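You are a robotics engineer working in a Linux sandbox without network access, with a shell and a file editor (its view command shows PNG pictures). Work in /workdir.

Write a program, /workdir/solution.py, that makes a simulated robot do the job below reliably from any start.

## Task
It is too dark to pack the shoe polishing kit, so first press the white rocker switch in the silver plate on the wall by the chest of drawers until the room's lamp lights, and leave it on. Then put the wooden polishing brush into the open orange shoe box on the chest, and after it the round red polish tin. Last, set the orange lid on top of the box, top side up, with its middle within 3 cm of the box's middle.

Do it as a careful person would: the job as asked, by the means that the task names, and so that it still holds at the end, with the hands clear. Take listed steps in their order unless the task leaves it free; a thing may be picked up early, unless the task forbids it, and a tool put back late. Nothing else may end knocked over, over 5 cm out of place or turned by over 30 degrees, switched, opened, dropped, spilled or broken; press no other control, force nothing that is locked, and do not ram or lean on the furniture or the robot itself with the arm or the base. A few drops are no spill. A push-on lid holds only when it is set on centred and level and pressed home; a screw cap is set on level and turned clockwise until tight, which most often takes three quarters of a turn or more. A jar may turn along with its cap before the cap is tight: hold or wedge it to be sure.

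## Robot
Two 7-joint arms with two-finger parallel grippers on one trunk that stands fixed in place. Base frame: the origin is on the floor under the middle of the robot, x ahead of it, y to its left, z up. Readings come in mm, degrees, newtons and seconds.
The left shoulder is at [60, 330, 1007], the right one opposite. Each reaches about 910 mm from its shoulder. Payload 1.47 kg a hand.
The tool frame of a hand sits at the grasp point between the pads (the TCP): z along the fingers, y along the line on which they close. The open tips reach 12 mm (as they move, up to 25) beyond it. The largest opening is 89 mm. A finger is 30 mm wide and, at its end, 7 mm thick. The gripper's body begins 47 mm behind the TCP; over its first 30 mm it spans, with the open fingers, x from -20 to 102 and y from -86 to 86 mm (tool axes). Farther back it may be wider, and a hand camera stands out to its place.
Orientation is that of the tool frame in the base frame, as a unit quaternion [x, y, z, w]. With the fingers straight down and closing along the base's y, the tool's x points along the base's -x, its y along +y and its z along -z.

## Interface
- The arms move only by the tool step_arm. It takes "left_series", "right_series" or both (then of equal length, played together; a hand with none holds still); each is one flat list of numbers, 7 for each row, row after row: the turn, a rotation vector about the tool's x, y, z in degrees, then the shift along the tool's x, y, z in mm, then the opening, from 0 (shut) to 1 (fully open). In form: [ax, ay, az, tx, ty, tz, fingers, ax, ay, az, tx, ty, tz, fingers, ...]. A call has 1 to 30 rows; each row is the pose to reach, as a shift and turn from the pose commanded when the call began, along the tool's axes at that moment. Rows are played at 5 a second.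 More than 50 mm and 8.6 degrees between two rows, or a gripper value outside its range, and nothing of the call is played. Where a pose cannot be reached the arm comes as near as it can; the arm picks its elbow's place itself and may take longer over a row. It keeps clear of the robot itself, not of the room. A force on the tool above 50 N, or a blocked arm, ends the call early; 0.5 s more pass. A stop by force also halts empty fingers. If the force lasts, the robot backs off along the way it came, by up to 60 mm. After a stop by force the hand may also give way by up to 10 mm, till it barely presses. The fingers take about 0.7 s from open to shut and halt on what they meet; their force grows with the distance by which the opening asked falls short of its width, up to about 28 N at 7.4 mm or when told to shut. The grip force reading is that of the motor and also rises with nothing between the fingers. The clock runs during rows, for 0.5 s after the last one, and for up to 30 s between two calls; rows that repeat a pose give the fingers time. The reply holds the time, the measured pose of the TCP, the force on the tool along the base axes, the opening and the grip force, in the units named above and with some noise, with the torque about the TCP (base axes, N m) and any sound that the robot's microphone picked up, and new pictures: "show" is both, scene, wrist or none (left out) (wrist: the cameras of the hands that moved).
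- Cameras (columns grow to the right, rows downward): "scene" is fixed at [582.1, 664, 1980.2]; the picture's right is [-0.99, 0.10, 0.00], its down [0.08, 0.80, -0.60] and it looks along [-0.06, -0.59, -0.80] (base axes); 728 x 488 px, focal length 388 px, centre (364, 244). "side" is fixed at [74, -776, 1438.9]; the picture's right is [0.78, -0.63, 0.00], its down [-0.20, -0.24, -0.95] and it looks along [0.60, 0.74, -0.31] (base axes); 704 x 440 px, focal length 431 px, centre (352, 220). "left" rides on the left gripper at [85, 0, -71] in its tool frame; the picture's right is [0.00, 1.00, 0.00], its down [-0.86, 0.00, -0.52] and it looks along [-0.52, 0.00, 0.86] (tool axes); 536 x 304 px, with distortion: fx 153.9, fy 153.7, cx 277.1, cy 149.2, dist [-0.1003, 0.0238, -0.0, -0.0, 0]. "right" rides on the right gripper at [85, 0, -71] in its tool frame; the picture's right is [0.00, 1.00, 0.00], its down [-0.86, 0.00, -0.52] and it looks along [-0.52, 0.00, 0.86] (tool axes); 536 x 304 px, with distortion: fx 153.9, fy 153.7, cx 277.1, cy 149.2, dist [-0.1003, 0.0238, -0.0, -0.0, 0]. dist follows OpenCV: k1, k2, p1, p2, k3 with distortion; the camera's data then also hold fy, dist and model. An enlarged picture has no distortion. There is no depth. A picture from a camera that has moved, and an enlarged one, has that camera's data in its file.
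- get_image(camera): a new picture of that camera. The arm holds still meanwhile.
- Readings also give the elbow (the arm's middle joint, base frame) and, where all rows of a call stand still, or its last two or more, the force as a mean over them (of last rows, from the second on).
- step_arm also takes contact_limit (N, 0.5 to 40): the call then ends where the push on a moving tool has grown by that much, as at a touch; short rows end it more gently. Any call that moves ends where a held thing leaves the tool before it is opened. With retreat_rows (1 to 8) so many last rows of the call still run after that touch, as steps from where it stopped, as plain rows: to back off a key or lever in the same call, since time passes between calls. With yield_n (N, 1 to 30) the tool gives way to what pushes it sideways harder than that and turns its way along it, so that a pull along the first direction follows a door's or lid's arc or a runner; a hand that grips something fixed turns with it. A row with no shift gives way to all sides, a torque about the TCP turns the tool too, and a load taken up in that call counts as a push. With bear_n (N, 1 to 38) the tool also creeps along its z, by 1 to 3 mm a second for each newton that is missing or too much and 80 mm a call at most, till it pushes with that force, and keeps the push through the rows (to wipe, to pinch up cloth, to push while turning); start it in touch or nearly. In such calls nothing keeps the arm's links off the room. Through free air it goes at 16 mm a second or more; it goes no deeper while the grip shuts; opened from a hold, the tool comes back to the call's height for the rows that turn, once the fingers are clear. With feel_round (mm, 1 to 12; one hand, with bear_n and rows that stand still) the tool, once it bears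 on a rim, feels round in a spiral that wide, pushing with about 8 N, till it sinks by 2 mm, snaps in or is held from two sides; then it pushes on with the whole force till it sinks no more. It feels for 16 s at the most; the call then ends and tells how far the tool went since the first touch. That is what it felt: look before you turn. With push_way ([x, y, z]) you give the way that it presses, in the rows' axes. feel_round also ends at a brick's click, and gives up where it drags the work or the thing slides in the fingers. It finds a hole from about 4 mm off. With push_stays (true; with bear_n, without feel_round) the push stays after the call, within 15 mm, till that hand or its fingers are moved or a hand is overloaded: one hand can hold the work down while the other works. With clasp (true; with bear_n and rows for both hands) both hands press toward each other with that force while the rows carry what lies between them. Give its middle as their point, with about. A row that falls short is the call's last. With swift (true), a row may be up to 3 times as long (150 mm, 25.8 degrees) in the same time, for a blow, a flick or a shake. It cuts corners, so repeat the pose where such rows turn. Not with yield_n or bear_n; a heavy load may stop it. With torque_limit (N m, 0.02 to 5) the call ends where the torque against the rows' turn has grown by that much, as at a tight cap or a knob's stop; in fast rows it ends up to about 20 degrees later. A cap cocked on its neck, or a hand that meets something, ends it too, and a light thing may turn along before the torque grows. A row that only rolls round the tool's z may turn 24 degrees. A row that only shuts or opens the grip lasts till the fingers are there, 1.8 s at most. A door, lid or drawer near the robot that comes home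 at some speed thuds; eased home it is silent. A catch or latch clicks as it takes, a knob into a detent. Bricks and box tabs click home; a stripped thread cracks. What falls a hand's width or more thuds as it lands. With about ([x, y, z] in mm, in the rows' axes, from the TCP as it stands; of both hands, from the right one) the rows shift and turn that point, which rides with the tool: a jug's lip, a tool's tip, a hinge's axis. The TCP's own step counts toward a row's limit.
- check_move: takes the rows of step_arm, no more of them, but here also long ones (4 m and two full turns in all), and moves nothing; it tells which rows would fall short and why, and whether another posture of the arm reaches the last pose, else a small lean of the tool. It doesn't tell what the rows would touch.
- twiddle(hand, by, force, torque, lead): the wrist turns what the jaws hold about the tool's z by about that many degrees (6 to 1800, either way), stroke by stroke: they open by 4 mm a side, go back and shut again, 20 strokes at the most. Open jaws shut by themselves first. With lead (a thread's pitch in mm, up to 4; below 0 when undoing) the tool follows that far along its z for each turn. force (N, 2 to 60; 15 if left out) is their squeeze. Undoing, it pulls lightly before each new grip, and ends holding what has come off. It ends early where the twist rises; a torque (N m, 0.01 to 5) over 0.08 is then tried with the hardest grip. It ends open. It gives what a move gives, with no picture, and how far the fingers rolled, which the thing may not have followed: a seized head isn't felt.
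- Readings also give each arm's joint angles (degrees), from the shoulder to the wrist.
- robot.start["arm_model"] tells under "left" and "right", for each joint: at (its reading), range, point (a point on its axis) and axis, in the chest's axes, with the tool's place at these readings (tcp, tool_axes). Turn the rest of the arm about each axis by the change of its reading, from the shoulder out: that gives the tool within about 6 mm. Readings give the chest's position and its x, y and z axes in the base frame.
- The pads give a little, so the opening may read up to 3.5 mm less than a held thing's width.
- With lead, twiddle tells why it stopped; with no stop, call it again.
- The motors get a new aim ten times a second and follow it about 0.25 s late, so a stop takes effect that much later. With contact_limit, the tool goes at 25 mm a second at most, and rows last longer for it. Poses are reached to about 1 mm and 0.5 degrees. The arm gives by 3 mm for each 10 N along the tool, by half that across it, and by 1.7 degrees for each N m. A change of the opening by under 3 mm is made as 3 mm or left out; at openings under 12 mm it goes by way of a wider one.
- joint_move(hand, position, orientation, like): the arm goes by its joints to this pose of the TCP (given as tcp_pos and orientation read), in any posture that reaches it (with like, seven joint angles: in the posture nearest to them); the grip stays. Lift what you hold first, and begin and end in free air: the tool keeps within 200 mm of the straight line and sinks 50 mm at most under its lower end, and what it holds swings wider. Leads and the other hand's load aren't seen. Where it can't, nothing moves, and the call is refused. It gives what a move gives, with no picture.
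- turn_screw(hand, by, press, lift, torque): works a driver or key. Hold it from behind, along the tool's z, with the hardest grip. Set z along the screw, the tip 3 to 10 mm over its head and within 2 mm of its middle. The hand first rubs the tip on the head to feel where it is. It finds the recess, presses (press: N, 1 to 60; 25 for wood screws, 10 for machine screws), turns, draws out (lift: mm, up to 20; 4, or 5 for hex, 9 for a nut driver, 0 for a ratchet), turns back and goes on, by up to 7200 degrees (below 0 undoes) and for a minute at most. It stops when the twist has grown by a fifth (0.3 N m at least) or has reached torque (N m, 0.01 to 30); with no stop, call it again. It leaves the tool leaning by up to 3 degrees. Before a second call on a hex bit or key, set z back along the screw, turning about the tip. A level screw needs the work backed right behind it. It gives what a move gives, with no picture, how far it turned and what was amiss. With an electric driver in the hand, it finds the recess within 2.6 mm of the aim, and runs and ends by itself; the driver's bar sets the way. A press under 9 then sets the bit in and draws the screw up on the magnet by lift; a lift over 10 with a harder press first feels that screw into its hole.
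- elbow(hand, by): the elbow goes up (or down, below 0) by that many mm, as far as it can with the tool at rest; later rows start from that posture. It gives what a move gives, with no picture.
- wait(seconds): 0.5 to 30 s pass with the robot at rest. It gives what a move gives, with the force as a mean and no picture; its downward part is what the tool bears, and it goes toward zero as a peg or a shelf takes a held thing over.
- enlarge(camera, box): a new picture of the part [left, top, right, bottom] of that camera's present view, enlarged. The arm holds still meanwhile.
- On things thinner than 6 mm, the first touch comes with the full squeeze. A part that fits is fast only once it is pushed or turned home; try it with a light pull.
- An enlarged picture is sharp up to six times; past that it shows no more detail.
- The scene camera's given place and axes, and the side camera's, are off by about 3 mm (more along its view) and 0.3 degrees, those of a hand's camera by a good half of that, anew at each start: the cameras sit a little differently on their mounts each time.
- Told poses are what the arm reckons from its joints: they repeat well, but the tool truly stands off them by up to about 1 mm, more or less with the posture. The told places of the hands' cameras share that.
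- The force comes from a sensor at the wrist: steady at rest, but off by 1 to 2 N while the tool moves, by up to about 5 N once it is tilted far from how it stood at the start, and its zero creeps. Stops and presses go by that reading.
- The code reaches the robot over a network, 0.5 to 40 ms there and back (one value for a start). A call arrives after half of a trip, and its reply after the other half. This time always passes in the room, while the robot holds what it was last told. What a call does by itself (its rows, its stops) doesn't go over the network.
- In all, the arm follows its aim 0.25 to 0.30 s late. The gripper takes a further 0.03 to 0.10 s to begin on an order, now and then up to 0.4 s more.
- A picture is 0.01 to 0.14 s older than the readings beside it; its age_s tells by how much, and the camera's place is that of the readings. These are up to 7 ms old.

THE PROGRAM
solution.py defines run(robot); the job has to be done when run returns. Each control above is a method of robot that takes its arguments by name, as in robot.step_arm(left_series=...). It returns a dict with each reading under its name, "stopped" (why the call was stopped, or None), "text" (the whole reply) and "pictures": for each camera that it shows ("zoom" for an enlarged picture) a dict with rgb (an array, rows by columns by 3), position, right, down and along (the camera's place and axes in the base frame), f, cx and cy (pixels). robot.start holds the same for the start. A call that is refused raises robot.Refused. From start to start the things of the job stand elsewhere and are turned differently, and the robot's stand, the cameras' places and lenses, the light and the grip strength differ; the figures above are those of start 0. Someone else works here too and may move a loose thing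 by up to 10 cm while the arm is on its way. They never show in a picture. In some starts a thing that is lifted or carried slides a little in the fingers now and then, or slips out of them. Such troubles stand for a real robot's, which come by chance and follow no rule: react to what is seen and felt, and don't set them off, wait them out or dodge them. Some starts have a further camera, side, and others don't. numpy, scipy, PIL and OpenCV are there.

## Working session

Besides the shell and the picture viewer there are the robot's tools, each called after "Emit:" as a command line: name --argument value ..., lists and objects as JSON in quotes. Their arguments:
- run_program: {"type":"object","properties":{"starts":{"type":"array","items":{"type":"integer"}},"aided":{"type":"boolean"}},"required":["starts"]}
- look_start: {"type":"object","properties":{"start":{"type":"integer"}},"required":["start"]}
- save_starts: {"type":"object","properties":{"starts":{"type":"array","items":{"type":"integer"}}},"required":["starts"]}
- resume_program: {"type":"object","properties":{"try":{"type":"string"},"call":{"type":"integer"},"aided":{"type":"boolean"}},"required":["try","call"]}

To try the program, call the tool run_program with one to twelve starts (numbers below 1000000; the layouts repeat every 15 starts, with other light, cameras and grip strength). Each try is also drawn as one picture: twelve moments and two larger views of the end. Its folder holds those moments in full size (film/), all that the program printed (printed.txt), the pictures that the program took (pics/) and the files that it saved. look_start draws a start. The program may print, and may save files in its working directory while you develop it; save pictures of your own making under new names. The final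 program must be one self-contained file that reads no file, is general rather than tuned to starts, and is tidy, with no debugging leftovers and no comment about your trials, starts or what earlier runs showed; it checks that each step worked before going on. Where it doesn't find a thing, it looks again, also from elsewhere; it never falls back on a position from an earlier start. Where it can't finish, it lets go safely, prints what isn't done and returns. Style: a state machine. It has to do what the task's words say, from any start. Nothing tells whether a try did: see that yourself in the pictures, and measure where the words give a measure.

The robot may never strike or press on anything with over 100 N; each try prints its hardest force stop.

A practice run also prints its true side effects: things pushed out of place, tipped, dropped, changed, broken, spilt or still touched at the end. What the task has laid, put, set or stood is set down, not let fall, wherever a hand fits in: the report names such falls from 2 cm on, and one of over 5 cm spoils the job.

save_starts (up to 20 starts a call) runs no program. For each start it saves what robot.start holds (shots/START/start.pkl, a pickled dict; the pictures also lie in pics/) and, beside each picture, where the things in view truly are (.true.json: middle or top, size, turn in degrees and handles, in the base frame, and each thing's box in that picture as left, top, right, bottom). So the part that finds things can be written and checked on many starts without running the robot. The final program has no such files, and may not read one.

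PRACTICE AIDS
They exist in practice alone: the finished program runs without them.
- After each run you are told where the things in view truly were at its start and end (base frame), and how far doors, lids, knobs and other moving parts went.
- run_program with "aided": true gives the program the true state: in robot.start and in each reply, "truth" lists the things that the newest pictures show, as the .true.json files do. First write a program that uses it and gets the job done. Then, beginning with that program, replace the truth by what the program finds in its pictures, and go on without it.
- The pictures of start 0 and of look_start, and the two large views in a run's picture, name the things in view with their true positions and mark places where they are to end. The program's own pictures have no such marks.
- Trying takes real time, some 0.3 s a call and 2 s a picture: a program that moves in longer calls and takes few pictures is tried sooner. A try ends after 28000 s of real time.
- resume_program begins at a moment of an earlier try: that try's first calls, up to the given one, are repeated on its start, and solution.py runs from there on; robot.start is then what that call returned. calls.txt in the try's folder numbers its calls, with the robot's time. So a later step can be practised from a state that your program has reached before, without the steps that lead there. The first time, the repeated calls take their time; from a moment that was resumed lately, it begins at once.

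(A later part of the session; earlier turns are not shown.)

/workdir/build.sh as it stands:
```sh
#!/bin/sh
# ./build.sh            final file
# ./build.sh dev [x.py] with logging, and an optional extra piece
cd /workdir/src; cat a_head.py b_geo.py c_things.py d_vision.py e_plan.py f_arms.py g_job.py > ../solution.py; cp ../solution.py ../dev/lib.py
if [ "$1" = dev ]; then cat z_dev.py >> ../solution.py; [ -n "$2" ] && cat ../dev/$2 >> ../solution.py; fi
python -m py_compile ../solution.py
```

```bash
cd /workdir && cat src/g_job.py; cat src/z_dev.py; cat tr.py
```

```text
# ---------------------------------------------------------------- the job

class Job:
    """The state machine. A state is a method that does one step, checks it and returns the next state."""

    MOST_SETBACKS = 7
    MOST_VISITS = 16
    SEATING_SWEEPS = (8, -13, 13)

    def __init__(self, robot):
        self.room = Room()
        self.arms = Arms(robot, self.room)
        self.lookout = Lookout(self.arms)
        self.goals = [("switch on the lamp", self.find_switch),
                      ("put the brush into the box", self.find_item),
                      ("put the tin into the box", self.find_item),
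                      ("set the lid on the box", self.find_lid)]
        self.items = [BRUSH, TIN, LID]
        self.visits = Counter()
        self.rocker = None
        self.plan = None
        self.stowed = False
        self.pinch_width = None

    def run(self):
        state = self.goals[0][1]
        while state is not None:
            self.visits[state] += 1
            if self.visits[state] > self.MOST_VISITS or self.visits[self.recover] > self.MOST_SETBACKS:
                self.let_go()
                break
            try:
                state = state()
            except (Setback, self.arms.robot.Refused) as trouble:
                print(f"Trying to {self.goals[0][0]}: {trouble}.")
                state = self.recover
        print("Not done: " + "; ".join(name for name, _ in self.goals) if self.goals else "The kit is packed.")

    def next_goal(self):
        self.goals.pop(0)
        self.visits.clear()
        return self.goals[0][1] if self.goals else None

    def recover(self):
        for hand in HANDS:
            self.arms.withdraw(hand)
        return self.goals[0][1]

    def let_go(self):
        """Set down what is held, and draw the hands back from whatever they touch."""
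        arms = self.arms
        for hand in HANDS:
            try:
                if hand in arms.loads:
                    drop = self.room.things[arms.loads[hand].kind].bottom - self.room.table + 8
                    arms.settle(hand, arms.pose(hand).shifted(-drop * UP), 3)
                    arms.release(hand, min(arms.width(hand) + 24, FULL_OPENING))
                arms.withdraw(hand)
            except (Setback, arms.robot.Refused) as trouble:
                print(f"Letting go: {trouble}.")

    def choose(self, plans):
        """The best of the plans that the arm can carry out, or None. After repeated setbacks others come first."""
        spurned = self.visits[self.recover] // 2
        plans = plans[spurned:30] + plans[:spurned]
        return next((plan for plan in plans if self.arms.reaches(plan.hand, [plan.approach, plan.pose])), None)

    def approach(self, planner):
        """Plan a step on the next thing, for either hand, and bring that hand over it. Tell whether there is a way."""
        arms, lookout = self.arms, self.lookout
        for hand in HANDS:
            self.plan = self.choose(planner(self.room, self.items[0], hand))
            if self.plan is not None:
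                lookout.post(lookout.OVER_LID if hand == "right" else lookout.BESIDE_BOX)
                with suppress(NoWay):
                    arms.travel(hand, self.plan.approach)
                    arms.grip(hand, self.plan.width)
                    return True
        return False

    def rake(self):
        """Slide a thing that lies too awkwardly to be taken to a better place."""
        arms, kind = self.arms, self.items[0]
        if not self.approach(rakes):
            raise Setback(f"there is no clear way to take the {kind.name}")
        hand, touch = self.plan.hand, self.plan.pose
        if not self.lookout.has_moved(hand, kind, 12):
            if not arms.settle(hand, touch.shifted(-12 * UP), 3):
                raise Setback(f"the finger did not come down on the {kind.name}")
            start = arms.pose(hand)
            end = start.shifted(-self.plan.pull * heading(azimuth(touch.axes[:, 2])))
            arms.follow(hand, [start] * 2 + arms.route(hand, [end], 3), bear_n=4, push_way=(-UP @ touch.axes).tolist())
        arms.withdraw(hand)
        return self.goals[0][1]

    # ------------------------------------------------------------ the lamp

    def find_switch(self):
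        arms = self.arms
        arms.travel("left", Pose(np.array([330.0, 420.0, 1280.0]), attitude(0)))
        arms.grip("right", FULL_OPENING)
        for y, z in ((-330, 1300), (-150, 1300), (-500, 1300), (-250, 1200), (-330, 1400)):
            arms.travel("right", Pose(np.array([420.0, y, z]), attitude(0, 80)))
            picture = arms.picture("right")
            guess, _ = find_rocker([picture], [(x, (y - 400, 1020), (y + 400, 1550)) for x in range(620, 921, 50)])
            corners = 100 * np.array(list(product([0], (-1, 1), (-1, 1))))
            far = arms.close_up("right", picture, guess + corners)
            guess, score = find_rocker([far], windows_along(far.eye, guess, range(-140, 141, 7)))
            if score > LEAST_ROCKER_SCORE:
                self.room.wall = guess[0]
                arms.travel("right", Pose(guess - 170 * AHEAD, attitude(0, 65)))
                near = arms.close_up("right", arms.picture("right"), guess + corners)
                self.rocker, score = find_rocker([far, near], windows_along(far.eye, guess, range(-30, 31, 2)))
                if score > LEAST_ROCKER_SCORE:
                    return self.press_switch
        raise Setback("the switch is not to be seen")

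    def press_switch(self):
        """Press one half of the rocker, then harder, then the other half, until the room gets brighter."""
        arms = self.arms
        viewpoint = arms.pose("right")
        dark = np.median(arms.picture("right").rgb)
        for height, force in ((-20, 6), (-20, 12), (14, 8)):
            touch = Pose(self.rocker + [-29, 0, height], attitude(0, 65))
            arms.grip("right", 0)
            arms.move("right", touch.shifted(-19 * AHEAD))
            touched = arms.feel("right", touch.shifted(22 * AHEAD), force, step=1.1)
            wall = arms.pose("right").at[0] + 42 if touched else self.rocker[0] + 13
            arms.move("right", viewpoint)
            arms.grip("right", FULL_OPENING)
            if np.median(arms.picture("right").rgb) > 1.4 * dark:
                self.room.wall = wall
                arms.neutral.clear()
                return self.next_goal
        raise Setback("the lamp did not light")

    # ------------------------------------------------------------ the brush and the tin

    def find_item(self):
        """Look where the thing is. One that has fallen into the box is taken up again, to be set down properly."""
        lookout, room, kind = self.lookout, self.room, self.items[0]
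        if self.arms.loads:
            return self.stow_item
        lookout.post(lookout.OVER_LID)
        lookout.find(BOX, lookout.OVER_BOX)
        lookout.find(LID, lookout.OVER_LID)
        if CHEST not in room.things:
            lookout.find(CHEST, lookout.OVER_BOX)
        inside = room.in_box(lookout.find(kind, lookout.OVER_BOX if self.stowed else lookout.BESIDE_BOX))
        if inside and self.stowed:
            self.items.pop(0)
            self.stowed = False
            return self.next_goal
        self.stowed = inside
        for other in self.items[1:-1]:
            room.things.pop(other, None)
            block = lookout.sight("right", other, lookout.places(other))
            if block is not None:
                room.things[other] = block
        return self.reach_item

    def reach_item(self):
        return self.take_item if self.approach(packing_plans) else self.rake

    def take_item(self):
        """Go down on the thing, looking again on the way, and lift it above the box's rim."""
        arms, lookout, things = self.arms, self.lookout, self.room.things
        kind, hand = self.items[0], self.plan.hand
        hold = things[kind].pose.inverse() @ self.plan.pose
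        if lookout.has_moved(OTHER[hand], BOX, 12):
            return self.reach_item
        for height in (45, 0):
            if lookout.has_moved(hand, kind, 7):
                arms.withdraw(hand)
                return self.reach_item
            goal = (things[kind].pose @ hold).shifted(height * UP)
            if arms.settle(hand, goal, 4) and arms.pose(hand).at[2] > goal.at[2] + 4:
                raise Setback(f"the fingers touched something on their way to the {kind.name}")
        arms.grip(hand, 0)
        if not 0.65 < arms.width(hand) / kind.size[1] < 1.15:
            arms.grip(hand, self.plan.width)
            raise Setback(f"the fingers missed the {kind.name}")
        arms.hold(hand, kind)
        arms.move(hand, arms.pose(hand).at_height(self.plan.approach.at[2]), 25)
        return self.stow_item

    def stow_item(self):
        arms, lookout, kind, hand = self.arms, self.lookout, self.items[0], self.plan.hand
        if lookout.look_again(hand, kind, 4) is not None:
            arms.hold(hand, kind)
        berth = self.choose(berths(self.room, kind, hand, arms.loads[hand].block.pose.inverse()))
        if berth is None:
            raise Setback(f"there is no clear way to put the {kind.name} down")
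        arms.travel(hand, berth.approach)
        if lookout.has_moved(OTHER[hand], BOX, 10):
            return self.stow_item
        touched = arms.settle(hand, berth.pose.shifted(-14 * UP), 3)
        if touched and arms.pose(hand).at[2] > berth.pose.at[2] + 30:
            raise Setback(f"the {kind.name} met something on its way into the box")
        arms.release(hand, berth.width)
        self.stowed = True
        arms.move(hand, berth.approach, 25)
        return self.find_item

    # ------------------------------------------------------------ the lid

    def find_lid(self):
        """Look where the lid is, and go on with the step that it needs there."""
        lookout, room = self.lookout, self.room
        if self.arms.loads:
            return self.carry_lid
        lookout.post(lookout.OVER_LID)
        lookout.post(lookout.OVER_BOX)
        rim = room.things[BOX].top
        lid = lookout.find(LID, lookout.OVER_BOX if room.things[LID].top > rim else lookout.OVER_LID)
        if lid.top < rim:
            lookout.find(BOX, lookout.OVER_BOX)
            lookout.look_again(lookout.post(lookout.OVER_LID), BOX, 12)
            return self.make_room if room.wall_gap(room.things[BOX]) < 20 else self.reach_lid
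        if lid.top < rim + SEATED_RISE + 1:
            return self.next_goal
        lookout.look_again(lookout.post(lookout.OVER_LID), LID, 12)
        lookout.covered_box_has_moved()
        lookout.post(lookout.OVER_BOX)
        centred = np.linalg.norm((room.things[LID].at - room.things[BOX].at)[:2]) < 20
        return self.next_goal if centred and self.visits[self.seat_lid] >= len(self.SEATING_SWEEPS) else self.clasp_lid

    def make_room(self):
        """Draw the box off the wall, far enough for the lid's skirt to pass between them."""
        arms, box = self.arms, self.room.things[BOX]
        pull = 26 - self.room.wall_gap(box)
        frame = Pose.level(*box.at[:2], box.top, wrap(box.pose.yaw, 180))
        inside = frame @ Pose(np.array([CARD + 16 + 10 - box.size[0] / 2, 0, -8]), attitude(0))
        arms.travel("right", inside.shifted(50 * UP))
        if arms.settle("right", inside, 3):
            raise Setback("the fingers touched the box's rim")
        arms.move("right", inside.shifted(-(10 + pull) * frame.axes[:, 0]), 4)
        arms.move("right", arms.pose("right").shifted(6 * frame.axes[:, 0]))
        arms.move("right", arms.pose("right").shifted(60 * UP))
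        return self.find_lid

    def reach_lid(self):
        arms, lookout = self.arms, self.lookout
        self.plan = self.choose(lid_plans(self.room))
        if self.plan is None:
            return self.rake
        lookout.post(lookout.OVER_BOX)
        arms.grip("left", self.plan.width)
        arms.travel("left", self.plan.approach.shifted(90 * UP))
        return self.pinch_lid

    def pinch_lid(self):
        """Take the lid by a free corner and lift it above the box's rim."""
        arms, lookout, plan = self.arms, self.lookout, self.plan
        for goal in (plan.approach, plan.pose):
            if lookout.has_moved("right", LID, 12):
                arms.withdraw("left")
                return self.find_lid
            if arms.settle("left", goal, 4) and not arms.pose("left").is_near(goal, 4, 3):
                raise Setback("the hand touched something on its way round the lid")
        arms.grip("left", 0)
        if abs(arms.width("left") - LID.size[2]) > 6:
            arms.grip("left", plan.width)
            raise Setback("the fingers missed the lid")
        arms.hold("left", LID)
        self.pinch_width = arms.width("left")
        arms.move("left", arms.pose("left").at_height(self.room.things[BOX].top + 58), 25)
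        lookout.look_again("right", BOX, 10)
        return self.carry_lid

    def lid_sag(self):
        """About how far the lid's far end has swung down, told by how it wedges the fingers apart."""
        return LID_SAG_PER_WIDTH * (self.arms.width("left") - self.pinch_width)

    def carry_lid(self):
        """Bring the lid askew over the box in short stages: if it swung down, it would sweep the box along."""
        arms, lookout, room = self.arms, self.lookout, self.room
        if self.lid_sag() > MOST_LID_SAG or lookout.look_again(lookout.post(lookout.OVER_BOX), LID, 14) is None:
            return self.return_lid
        arms.hold("left", LID)
        rest = self.choose(rests(room, arms.loads["left"].block.pose.inverse(), askew_places(room)))
        if rest is None:
            return self.return_lid
        for stage in arms.route("left", arms.way("left", rest.approach), 15, 2.5):
            arms.move("left", stage)
            if self.lid_sag() > MOST_LID_SAG:
                return self.return_lid
        if lookout.look_again("right", LID, 14) is False:
            return self.carry_lid
        box_has_moved = lookout.covered_box_has_moved()
        if box_has_moved is None or self.lid_sag() > MOST_LID_SAG:
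            return self.return_lid
        return self.carry_lid if box_has_moved else self.lay_lid

    def return_lid(self):
        """Take the lid back over the place where it lay, to lay it down there and begin anew."""
        arms, pinch = self.arms, self.plan.pose
        here = arms.pose("left")
        if not here.is_near(pinch.at_height(here.at[2]), 10, 3):
            self.lookout.post(self.lookout.BESIDE_BOX)
            level = self.room.things[BOX].top + 58 + self.lid_sag()
            for stop in (here, pinch):
                arms.move("left", stop.at_height(level), 20, 4)
        return self.lay_lid

    def lay_lid(self):
        """Lay the lid on what is under it. One hand cannot seat it on the box, as its lower finger is in the way."""
        arms, room = self.arms, self.room
        box, lid = room.things[BOX], room.things[LID]
        ground = box.top if box.distance_from_above(lid.at) < 0 else room.table
        down = arms.pose("left").shifted((ground - lid.bottom) * UP)
        arms.settle("left", down.shifted(6 * UP), 10, step=4)
        if not arms.settle("left", down.shifted(-14 * UP), 2.5, step=3):
            raise Setback("the lid did not come to lie on anything")
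        arms.release("left", PINCH_OPENING)
        arms.move("left", back_off(arms.pose("left"), room.things[LID]), 20)
        return self.find_lid

    def clasp_lid(self):
        """Bring the flats of the fingers of both hands against the lid's long sides."""
        arms = self.arms
        holds, comfort = clasp(self.room.things[BOX], self.room.things[LID])
        if not np.isfinite(comfort):
            return self.reach_lid
        across = unit(holds["left"].at - holds["right"].at)

        def beside(hand, gap, rise=0):
            return holds[hand].shifted(SIDE[hand] * gap * across + rise * UP)

        for hand in HANDS:
            arms.travel(hand, beside(hand, 28, 25))
        for hand in HANDS:
            if arms.settle(hand, beside(hand, 12), 3) and not arms.pose(hand).is_near(beside(hand, 12), 3, 3):
                raise Setback("the fingers touched something beside the lid")
        arms.play({hand: [beside(hand, gap) for gap in (8, 5, 2, 2)] for hand in HANDS})
        return self.seat_lid

    def seat_lid(self):
        """Turn the lid square to the box, hook one corner over the rim, draw it tight, level it and let it down."""
        arms = self.arms
        sweep = self.SEATING_SWEEPS[(self.visits[self.seat_lid] - 1) % len(self.SEATING_SWEEPS)]
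        try:
            arms.carry([arms.clasped()] * 5)
            if abs(np.linalg.norm(arms.pose("left").at - arms.pose("right").at) - LID.size[1] - 30) > 8:
                raise Setback("the hands did not get hold of the lid")
            for frames in seating(self.room.things[BOX], arms.clasped(), sweep):
                if not arms.carry(frames):
                    raise Setback("the lid was held up on its way")
        finally:
            frame = arms.clasped()
            sinks = np.arange(2, frame.at[2] - self.room.things[BOX].top + 22, 2)
            arms.carry([frame.shifted(-sink * UP) for sink in sinks], contact_limit=4)
            arms.play({hand: [arms.pose(hand).shifted(SIDE[hand] * gap * frame.axes[:, 1] + rise * UP)
                              for gap, rise in ((6, 0), (14, 0), (24, 20), (34, 45))] for hand in HANDS})
        self.room.things[LID] = LID.block(*frame.at[:2], self.room.things[BOX].top + SEATED_RISE, frame.yaw)
        return self.find_lid


def run(robot):
    Job(robot).run()


# ================================================================ development only
import builtins as _b, time as _time
_log = open("log.txt", "w")
_n = [0]
_show = _b.print


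def _say(*a, **k):
    _show(*a, file=_log, flush=True, **k)


def print(*a, **k):
    _say(*a, **k)
    if a and not str(a[0]).startswith(("  ", "[")):
        _show(*a, **k)


def _r(v, d=1):
    return np.round(np.asarray(v, float), d).tolist()


_call = Arms.call


def _logged_call(self, name, **arguments):
    reply = _call(self, name, **arguments)
    _n[0] += 1
    if name == "get_image":
        _say("   median", np.median(reply["pictures"][arguments["camera"]]["rgb"]), "truth:", *[
            f"{t['name'].split()[-1]} {t.get('centre')} {t.get('yaw')}{' TILT ' + str(t['tilt']) if t.get('tilt', 0) > 2 else ''};" for t in reply.get("truth", []) if "switch" not in t["name"] and "drawer" not in t["name"]], end=" ")
    if name in ("step_arm", "joint_move", "elbow", "wait"):
        hands = [h for h in HANDS if h + "_series" in arguments] or [arguments.get("hand", "right")]
        opts = {k: v for k, v in arguments.items() if k in ("contact_limit", "bear_n")}
        _say(f"#{_n[0]} t={reply['time_s']:.0f} {name}", opts or "", *[
            f"| {h[0]} n={len(arguments.get(h + '_series', [])) // 7} {_r(self.pose(h).at)} {_r(attitude_angles(self.pose(h).axes), 0)} w={self.width(h)} F={_r(self.force(h))} q={_r(self.readings[h + '_joint angles'], 0)}"
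            for h in hands], (reply["stopped"] or "")[:75], reply.get("heard", "") or "")
    elif name == "check_move":
        if "fall short" in reply["text"]:
            _say(f"#{_n[0]} check", reply["text"][:260].replace("\n", " "))
    else:
        _say(f"#{_n[0]} {name}", arguments)
    return reply


Arms.call = _logged_call


def _resumed(robot, wall, goal):
    job = Job(robot)
    job.room.wall = wall
    job.goals = job.goals[goal:]
    job.items = job.items[max(goal - 1, 0):]
    for h in HANDS:
        job.arms.order[h] = job.arms.width(h)
    if goal == 3:
        for k, post in ((BOX, 0), (LID, 290), (CHEST, 0)):
            job.lookout.find(k, post)
    return job


def _truth(robot, name):
    return [t for t in robot.get_image(camera="scene")["truth"] if name in t["name"]][-1]


def _describe(v):
    if isinstance(v, Block):
        return f"<{_r(v.at)} yaw {v.pose.yaw:.1f}>"
    if isinstance(v, Kind):
        return v.name
    if isinstance(v, Plan):
        return f"<plan {v.hand} {_r(v.pose.at)} {_r(attitude_angles(v.pose.axes), 0)} w={v.width} m={v.merit:.1f}>"
    if isinstance(v, (tuple, list)):
        return "(" + ", ".join(_describe(x) for x in v[:4]) + ")"
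    if isinstance(v, (float, np.floating)):
        return f"{v:.3f}"
    if isinstance(v, np.ndarray):
        return str(_r(v))
    if isinstance(v, (str, bool, int, np.bool_)) or v is None:
        return str(v)
    return getattr(v, "__name__", type(v).__name__)


def _trace(owner, name):
    plain = owner[name] if isinstance(owner, dict) else getattr(owner, name)

    def traced(*a, **k):
        t = _time.process_time()
        result = plain(*a, **k)
        _say("  >", name, *[_describe(x) for x in a if isinstance(x, (str, Kind))], "->", _describe(result), f"[{_time.process_time() - t:.1f}s]")
        return result
    traced.__name__ = name
    if isinstance(owner, dict):
        owner[name] = traced
    else:
        setattr(owner, name, traced)


for _name in ("search", "refine", "find_rocker"):
    _trace(globals(), _name)
for _name, _f in list(vars(Job).items()):
    if callable(_f) and not _name.startswith("_") and _name not in ("run",):
        _trace(Job, _name)
for _name in ("find", "look_again", "covered_box_has_moved"):
    _trace(Lookout, _name)
import sys,re,glob,numpy as np
for r in sorted(sum((glob.glob(f'runs/{p}_*') for p in sys.argv[1:]),[])):
    L=open(r+'/log.txt').read().splitlines(); last={}; ev=[]; state='start'; seq=[]
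    for l in L:
        m=re.match(r'  > (\w+) -> (\w+) \[',l)
        if m and m[1] not in('next_goal','approach','choose','lid_sag','covered_box_has_moved'): state=m[2]; seq.append(state)
        if l.startswith('Trying'): ev.append('('+l.split(': ')[1][:38]+')')
        for k,c,y,t in re.findall(r'(\w+) (\[[^\]]*\]) (-?[\d.]+)(?: TILT (\d+))?;',l):
            c=np.array(eval(c))
            if k in last:
                d=c-last[k][0]
                inbox='box' in last and k in('brush','tin') and np.all(np.abs(c-last['box'][0])[:2]<[150,90]) 
                if abs(d[2])<1.5 and c[2]<920 and np.linalg.norm(d)>(30 if k=='box' else 14) and not inbox: ev.append(f'{k} moved {d[:2].astype(int).tolist()} @{state}')
                if t and int(t)>3 and t!=last[k][1]: ev.append(f'{k} tilt {t} @{state}')
            last[k]=(c,t)
    extra={s:seq.count(s) for s in('reach_item','pinch_lid','seat_lid','return_lid','rake') if seq.count(s)>{'reach_item':2,'return_lid':0,'rake':0}.get(s,1)}
    if ev or extra: print(r[5:],'; '.join(ev[:7]),extra or '')
```

```bash
cd /workdir && ./build.sh dev && echo built
```

```text
built
```

Emit:
run_program --starts '[36,37,38,39,40,41,42,43,44,45,46,47]' --aided true

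```text
start 36: the program ran to its end; ended at 250 s after 218 calls; force stops 0; side effects: none; picture: runs/043_start36/film.png
truly, at the start (base frame, mm): light switch rocker middle [786.0, -330.0, 1243.0], turned to -7.0 degrees (shut -7.0, open 7.0); black polishing brush middle [499.0, -189.0, 878.0], turned 102.0 degrees; shoe box middle [613.0, 30.0, 918.0], turned -180.0 degrees; sealed shoe polish tin middle [656.0, -166.0, 871.0], turned 56.0 degrees; box lid middle [613.0, 320.0, 878.0], turned 90.0 degrees
truly, at the end (base frame, mm): light switch rocker middle [786.0, -330.0, 1243.0], turned to 7.0 degrees (shut -7.0, open 7.0); black polishing brush middle [542.0, 14.0, 882.0], turned -141.0 degrees; shoe box middle [606.0, 23.0, 918.0], turned 180.0 degrees; sealed shoe polish tin middle [687.0, 56.0, 875.0], turned 104.0 degrees; box lid middle [606.0, 23.0, 963.0], turned 0.0 degrees
truly, parts that move: light switch rocker turns from -7 (shut) to 7 (open) degrees: -7 at the start, -7 to 7 on the way, 7 at the end; top chest drawer slides from 0 (shut) to 313 (open) mm: 0 at the start, 0 to 0 on the way, 0 at the end; second chest drawer slides from 0 (shut) to 313 (open) mm: 0 at the start, 0 to 0 on the way, 0 at the end
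The kit is packed.

start 37: the program ran to its end; ended at 264 s after 233 calls; force stops 0; side effects: none; picture: runs/043_start37/film.png
truly, at the start (base frame, mm): light switch rocker middle [786.0, -330.0, 1243.0], turned to -7.0 degrees (shut -7.0, open 7.0); black polishing brush middle [461.0, -200.0, 878.0], turned -158.0 degrees; shoe box middle [524.0, 30.0, 918.0], turned 180.0 degrees; sealed shoe polish tin middle [636.0, -199.0, 871.0], turned 107.0 degrees; box lid middle [524.0, 320.0, 878.0], turned 90.0 degrees
truly, at the end (base frame, mm): light switch rocker middle [786.0, -330.0, 1243.0], turned to 7.0 degrees (shut -7.0, open 7.0); black polishing brush middle [452.0, 17.0, 882.0], turned -141.0 degrees; shoe box middle [515.0, 24.0, 918.0], turned 180.0 degrees; sealed shoe polish tin middle [578.0, 43.0, 875.0], turned 132.0 degrees; box lid middle [515.0, 24.0, 963.0], turned 0.0 degrees
truly, parts that move: light switch rocker turns from -7 (shut) to 7 (open) degrees: -7 at the start, -7 to 7 on the way, 7 at the end; top chest drawer slides from 0 (shut) to 313 (open) mm: 0 at the start, 0 to 0 on the way, 0 at the end; second chest drawer slides from 0 (shut) to 313 (open) mm: 0 at the start, 0 to 0 on the way, 0 at the end
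Trying to put the tin into the box: the tin slipped out of the fingers.
The kit is packed.

start 38: the program ran to its end; ended at 275 s after 239 calls; force stops 0; side effects: none; picture: runs/043_start38/film.png
truly, at the start (base frame, mm): light switch rocker middle [786.0, -280.0, 1243.0], turned to -7.0 degrees (shut -7.0, open 7.0); black polishing brush middle [448.0, -155.0, 878.0], turned 28.0 degrees; shoe box middle [522.0, 80.0, 918.0], turned -180.0 degrees; sealed shoe polish tin middle [597.0, -100.0, 871.0], turned 93.0 degrees; box lid middle [522.0, 370.0, 878.0], turned 90.0 degrees
truly, at the end (base frame, mm): light switch rocker middle [786.0, -280.0, 1243.0], turned to 7.0 degrees (shut -7.0, open 7.0); black polishing brush middle [451.0, 67.0, 882.0], turned 40.0 degrees; shoe box middle [514.0, 74.0, 918.0], turned 180.0 degrees; sealed shoe polish tin middle [576.0, 93.0, 875.0], turned 103.0 degrees; box lid middle [514.0, 74.0, 963.0], turned 0.0 degrees
truly, parts that move: light switch rocker turns from -7 (shut) to 7 (open) degrees: -7 at the start, -7 to 7 on the way, 7 at the end; top chest drawer slides from 0 (shut) to 313 (open) mm: 0 at the start, 0 to 0 on the way, 0 at the end; second chest drawer slides from 0 (shut) to 313 (open) mm: 0 at the start, 0 to 0 on the way, 0 at the end
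The kit is packed.

start 39: the program ran to its end; ended at 241 s after 208 calls; force stops 0; side effects: none; picture: runs/043_start39/film.png
truly, at the start (base frame, mm): light switch rocker middle [786.0, -280.0, 1243.0], turned to -7.0 degrees (shut -7.0, open 7.0); black polishing brush middle [593.0, -120.0, 878.0], turned -168.0 degrees; shoe box middle [610.0, 80.0, 918.0], turned 180.0 degrees; sealed shoe polish tin middle [739.0, -86.0, 871.0], turned 10.0 degrees; box lid middle [610.0, 370.0, 878.0], turned 90.0 degrees
truly, at the end (base frame, mm): light switch rocker middle [786.0, -280.0, 1243.0], turned to 7.0 degrees (shut -7.0, open 7.0); black polishing brush middle [539.0, 74.0, 882.0], turned -140.0 degrees; shoe box middle [601.0, 73.0, 918.0], turned 180.0 degrees; sealed shoe polish tin middle [674.0, 92.0, 875.0], turned -1.0 degrees; box lid middle [601.0, 73.0, 963.0], turned 0.0 degrees
truly, parts that move: light switch rocker turns from -7 (shut) to 7 (open) degrees: -7 at the start, -7 to 7 on the way, 7 at the end; top chest drawer slides from 0 (shut) to 313 (open) mm: 0 at the start, 0 to 0 on the way, 0 at the end; second chest drawer slides from 0 (shut) to 313 (open) mm: 0 at the start, 0 to 0 on the way, 0 at the end
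The kit is packed.

start 40: the program ran to its end; ended at 253 s after 226 calls; force stops 0; side effects: none; picture: runs/043_start40/film.png
truly, at the start (base frame, mm): light switch rocker middle [736.0, -230.0, 1243.0], turned to -7.0 degrees (shut -7.0, open 7.0); black polishing brush middle [455.0, -69.0, 878.0], turned -138.0 degrees; shoe box middle [586.0, 130.0, 918.0], turned -180.0 degrees; sealed shoe polish tin middle [689.0, -113.0, 871.0], turned -171.0 degrees; box lid middle [586.0, 420.0, 878.0], turned 90.0 degrees
truly, at the end (base frame, mm): light switch rocker middle [736.0, -230.0, 1243.0], turned to 7.0 degrees (shut -7.0, open 7.0); black polishing brush middle [497.0, 123.0, 882.0], turned -140.0 degrees; shoe box middle [560.0, 122.0, 918.0], turned 180.0 degrees; sealed shoe polish tin middle [633.0, 139.0, 875.0], turned 178.0 degrees; box lid middle [560.0, 122.0, 963.0], turned 0.0 degrees
truly, parts that move: light switch rocker turns from -7 (shut) to 7 (open) degrees: -7 at the start, -7 to 7 on the way, 7 at the end; top chest drawer slides from 0 (shut) to 313 (open) mm: 0 at the start, 0 to 0 on the way, 0 at the end; second chest drawer slides from 0 (shut) to 313 (open) mm: 0 at the start, 0 to 0 on the way, 0 at the end
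The kit is packed.

start 41: the program ran to its end; ended at 259 s after 226 calls; force stops 0; side effects: none; picture: runs/043_start41/film.png
truly, at the start (base frame, mm): light switch rocker middle [736.0, -280.0, 1243.0], turned to -7.0 degrees (shut -7.0, open 7.0); black polishing brush middle [404.0, -139.0, 878.0], turned -23.0 degrees; shoe box middle [567.0, 80.0, 918.0], turned 180.0 degrees; sealed shoe polish tin middle [548.0, -86.0, 871.0], turned 160.0 degrees; box lid middle [567.0, 370.0, 878.0], turned 90.0 degrees
truly, at the end (base frame, mm): light switch rocker middle [736.0, -280.0, 1243.0], turned to 7.0 degrees (shut -7.0, open 7.0); black polishing brush middle [495.0, 65.0, 882.0], turned 39.0 degrees; shoe box middle [559.0, 73.0, 918.0], turned 180.0 degrees; sealed shoe polish tin middle [621.0, 89.0, 875.0], turned 175.0 degrees; box lid middle [559.0, 73.0, 963.0], turned 0.0 degrees
truly, parts that move: light switch rocker turns from -7 (shut) to 7 (open) degrees: -7 at the start, -7 to 7 on the way, 7 at the end; top chest drawer slides from 0 (shut) to 313 (open) mm: 0 at the start, 0 to 0 on the way, 0 at the end; second chest drawer slides from 0 (shut) to 313 (open) mm: 0 at the start, 0 to 0 on the way, 0 at the end
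The kit is packed.

start 42: the program ran to its end; ended at 248 s after 211 calls; force stops 0; side effects: none; picture: runs/043_start42/film.png
truly, at the start (base frame, mm): light switch rocker middle [736.0, -330.0, 1243.0], turned to -7.0 degrees (shut -7.0, open 7.0); black polishing brush middle [422.0, -177.0, 878.0], turned -131.0 degrees; shoe box middle [497.0, 30.0, 918.0], turned -180.0 degrees; sealed shoe polish tin middle [585.0, -211.0, 871.0], turned 69.0 degrees; box lid middle [497.0, 320.0, 878.0], turned 90.0 degrees
truly, at the end (base frame, mm): light switch rocker middle [736.0, -330.0, 1243.0], turned to 7.0 degrees (shut -7.0, open 7.0); black polishing brush middle [425.0, 15.0, 882.0], turned -140.0 degrees; shoe box middle [489.0, 22.0, 918.0], turned 180.0 degrees; sealed shoe polish tin middle [552.0, 41.0, 875.0], turned 89.0 degrees; box lid middle [488.0, 21.0, 963.0], turned 0.0 degrees
truly, parts that move: light switch rocker turns from -7 (shut) to 7 (open) degrees: -7 at the start, -7 to 7 on the way, 7 at the end; top chest drawer slides from 0 (shut) to 313 (open) mm: 0 at the start, 0 to 0 on the way, 0 at the end; second chest drawer slides from 0 (shut) to 313 (open) mm: 0 at the start, 0 to 0 on the way, 0 at the end
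The kit is packed.

start 43: the program ran to its end; ended at 273 s after 252 calls; force stops 0; side effects: none; picture: runs/043_start43/film.png
truly, at the start (base frame, mm): light switch rocker middle [686.0, -280.0, 1243.0], turned to -7.0 degrees (shut -7.0, open 7.0); black polishing brush middle [301.0, 9.0, 878.0], turned 74.0 degrees; shoe box middle [544.0, 80.0, 918.0], turned -180.0 degrees; sealed shoe polish tin middle [597.0, -161.0, 871.0], turned 81.0 degrees; box lid middle [545.0, 370.0, 878.0], turned 90.0 degrees
truly, at the end (base frame, mm): light switch rocker middle [686.0, -280.0, 1243.0], turned to 7.0 degrees (shut -7.0, open 7.0); black polishing brush middle [573.0, 79.0, 882.0], turned 30.0 degrees; shoe box middle [512.0, 71.0, 918.0], turned -180.0 degrees; sealed shoe polish tin middle [447.0, 60.0, 875.0], turned 61.0 degrees; box lid middle [512.0, 71.0, 963.0], turned 0.0 degrees
truly, parts that move: light switch rocker turns from -7 (shut) to 7 (open) degrees: -7 at the start, -7 to 7 on the way, 7 at the end; top chest drawer slides from 0 (shut) to 313 (open) mm: 0 at the start, 0 to 0 on the way, 0 at the end; second chest drawer slides from 0 (shut) to 313 (open) mm: 0 at the start, 0 to 0 on the way, 0 at the end
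Trying to put the brush into the box: the brush slipped out of the fingers.
The kit is packed.

start 44: the program ran to its end; ended at 246 s after 214 calls; force stops 0; side effects: none; picture: runs/043_start44/film.png
truly, at the start (base frame, mm): light switch rocker middle [736.0, -330.0, 1243.0], turned to -7.0 degrees (shut -7.0, open 7.0); black polishing brush middle [419.0, -215.0, 878.0], turned 4.0 degrees; shoe box middle [521.0, 16.0, 918.0], turned -11.0 degrees; sealed shoe polish tin middle [704.0, -179.0, 871.0], turned 167.0 degrees; box lid middle [578.0, 320.0, 878.0], turned 90.0 degrees
truly, at the end (base frame, mm): light switch rocker middle [736.0, -330.0, 1243.0], turned to 7.0 degrees (shut -7.0, open 7.0); black polishing brush middle [433.0, 6.0, 882.0], turned 38.0 degrees; shoe box middle [511.0, 9.0, 918.0], turned -12.0 degrees; sealed shoe polish tin middle [614.0, 7.0, 875.0], turned 155.0 degrees; box lid middle [511.0, 9.0, 963.0], turned -12.0 degrees
truly, parts that move: light switch rocker turns from -7 (shut) to 7 (open) degrees: -7 at the start, -7 to 7 on the way, 7 at the end; top chest drawer slides from 0 (shut) to 313 (open) mm: 0 at the start, 0 to 0 on the way, 0 at the end; second chest drawer slides from 0 (shut) to 313 (open) mm: 0 at the start, 0 to 0 on the way, 0 at the end
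The kit is packed.

start 45: the program ran to its end; ended at 242 s after 209 calls; force stops 0; side effects: none; picture: runs/043_start45/film.png
truly, at the start (base frame, mm): light switch rocker middle [786.0, -330.0, 1243.0], turned to -7.0 degrees (shut -7.0, open 7.0); black polishing brush middle [427.0, -156.0, 878.0], turned 146.0 degrees; shoe box middle [622.0, 30.0, 918.0], turned 180.0 degrees; sealed shoe polish tin middle [664.0, -157.0, 871.0], turned 142.0 degrees; box lid middle [622.0, 320.0, 878.0], turned 90.0 degrees
truly, at the end (base frame, mm): light switch rocker middle [786.0, -330.0, 1243.0], turned to 7.0 degrees (shut -7.0, open 7.0); black polishing brush middle [550.0, 12.0, 882.0], turned -140.0 degrees; shoe box middle [615.0, 22.0, 918.0], turned -180.0 degrees; sealed shoe polish tin middle [667.0, 40.0, 875.0], turned 162.0 degrees; box lid middle [615.0, 22.0, 963.0], turned 0.0 degrees
truly, parts that move: light switch rocker turns from -7 (shut) to 7 (open) degrees: -7 at the start, -7 to 7 on the way, 7 at the end; top chest drawer slides from 0 (shut) to 313 (open) mm: 0 at the start, 0 to 0 on the way, 0 at the end; second chest drawer slides from 0 (shut) to 313 (open) mm: 0 at the start, 0 to 0 on the way, 0 at the end
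The kit is packed.

start 46: the program ran to its end; ended at 232 s after 204 calls; force stops 0; side effects: none; picture: runs/043_start46/film.png
truly, at the start (base frame, mm): light switch rocker middle [686.0, -330.0, 1243.0], turned to -7.0 degrees (shut -7.0, open 7.0); black polishing brush middle [437.0, -212.0, 878.0], turned 161.0 degrees; shoe box middle [467.0, 16.0, 918.0], turned -167.0 degrees; sealed shoe polish tin middle [646.0, -210.0, 871.0], turned -145.0 degrees; box lid middle [512.0, 320.0, 878.0], turned 90.0 degrees
truly, at the end (base frame, mm): light switch rocker middle [686.0, -330.0, 1243.0], turned to 7.0 degrees (shut -7.0, open 7.0); black polishing brush middle [402.0, -19.0, 882.0], turned -137.0 degrees; shoe box middle [463.0, 7.0, 918.0], turned -167.0 degrees; sealed shoe polish tin middle [563.0, 48.0, 875.0], turned -112.0 degrees; box lid middle [463.0, 7.0, 963.0], turned 13.0 degrees
truly, parts that move: light switch rocker turns from -7 (shut) to 7 (open) degrees: -7 at the start, -7 to 7 on the way, 7 at the end; top chest drawer slides from 0 (shut) to 313 (open) mm: 0 at the start, 0 to 0 on the way, 0 at the end; second chest drawer slides from 0 (shut) to 313 (open) mm: 0 at the start, 0 to 0 on the way, 0 at the end
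The kit is packed.

start 47: the program ran to its end; ended at 316 s after 282 calls; force stops 0; side effects: none; picture: runs/043_start47/film.png
truly, at the start (base frame, mm): light switch rocker middle [786.0, -280.0, 1243.0], turned to -7.0 degrees (shut -7.0, open 7.0); black polishing brush middle [594.0, -119.0, 878.0], turned -82.0 degrees; shoe box middle [631.0, 80.0, 918.0], turned -180.0 degrees; sealed shoe polish tin middle [739.0, -97.0, 871.0], turned -129.0 degrees; box lid middle [631.0, 370.0, 878.0], turned 90.0 degrees
truly, at the end (base frame, mm): light switch rocker middle [786.0, -280.0, 1243.0], turned to 7.0 degrees (shut -7.0, open 7.0); black polishing brush middle [547.0, 74.0, 882.0], turned 41.0 degrees; shoe box middle [610.0, 76.0, 918.0], turned -179.0 degrees; sealed shoe polish tin middle [664.0, 95.0, 875.0], turned 155.0 degrees; box lid middle [610.0, 76.0, 963.0], turned 1.0 degrees
truly, parts that move: light switch rocker turns from -7 (shut) to 7 (open) degrees: -7 at the start, -7 to 7 on the way, 7 at the end; top chest drawer slides from 0 (shut) to 313 (open) mm: 0 at the start, 0 to 0 on the way, 0 at the end; second chest drawer slides from 0 (shut) to 313 (open) mm: 0 at the start, 0 to 0 on the way, 0 at the end
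Trying to put the tin into the box: the tin slipped out of the fingers.
The kit is packed.
```

```bash
cd /workdir && python tr.py 043
```

```text
043_start36 tin moved [60, 8] @take_item {'reach_item': 3}
043_start37 (the tin slipped out of the fingers.); tin moved [11, -37] @find_item {'reach_item': 3}
043_start38 lid tilt 9 @pinch_lid {'pinch_lid': 2, 'return_lid': 1}
043_start41 tin moved [-49, -28] @take_item; tin moved [-26, -15] @take_item {'reach_item': 4}
043_start43 (the brush slipped out of the fingers.) {'reach_item': 3}
043_start47 (the tin slipped out of the fingers.); lid tilt 8 @pinch_lid {'reach_item': 3, 'pinch_lid': 2, 'return_lid': 1}
```

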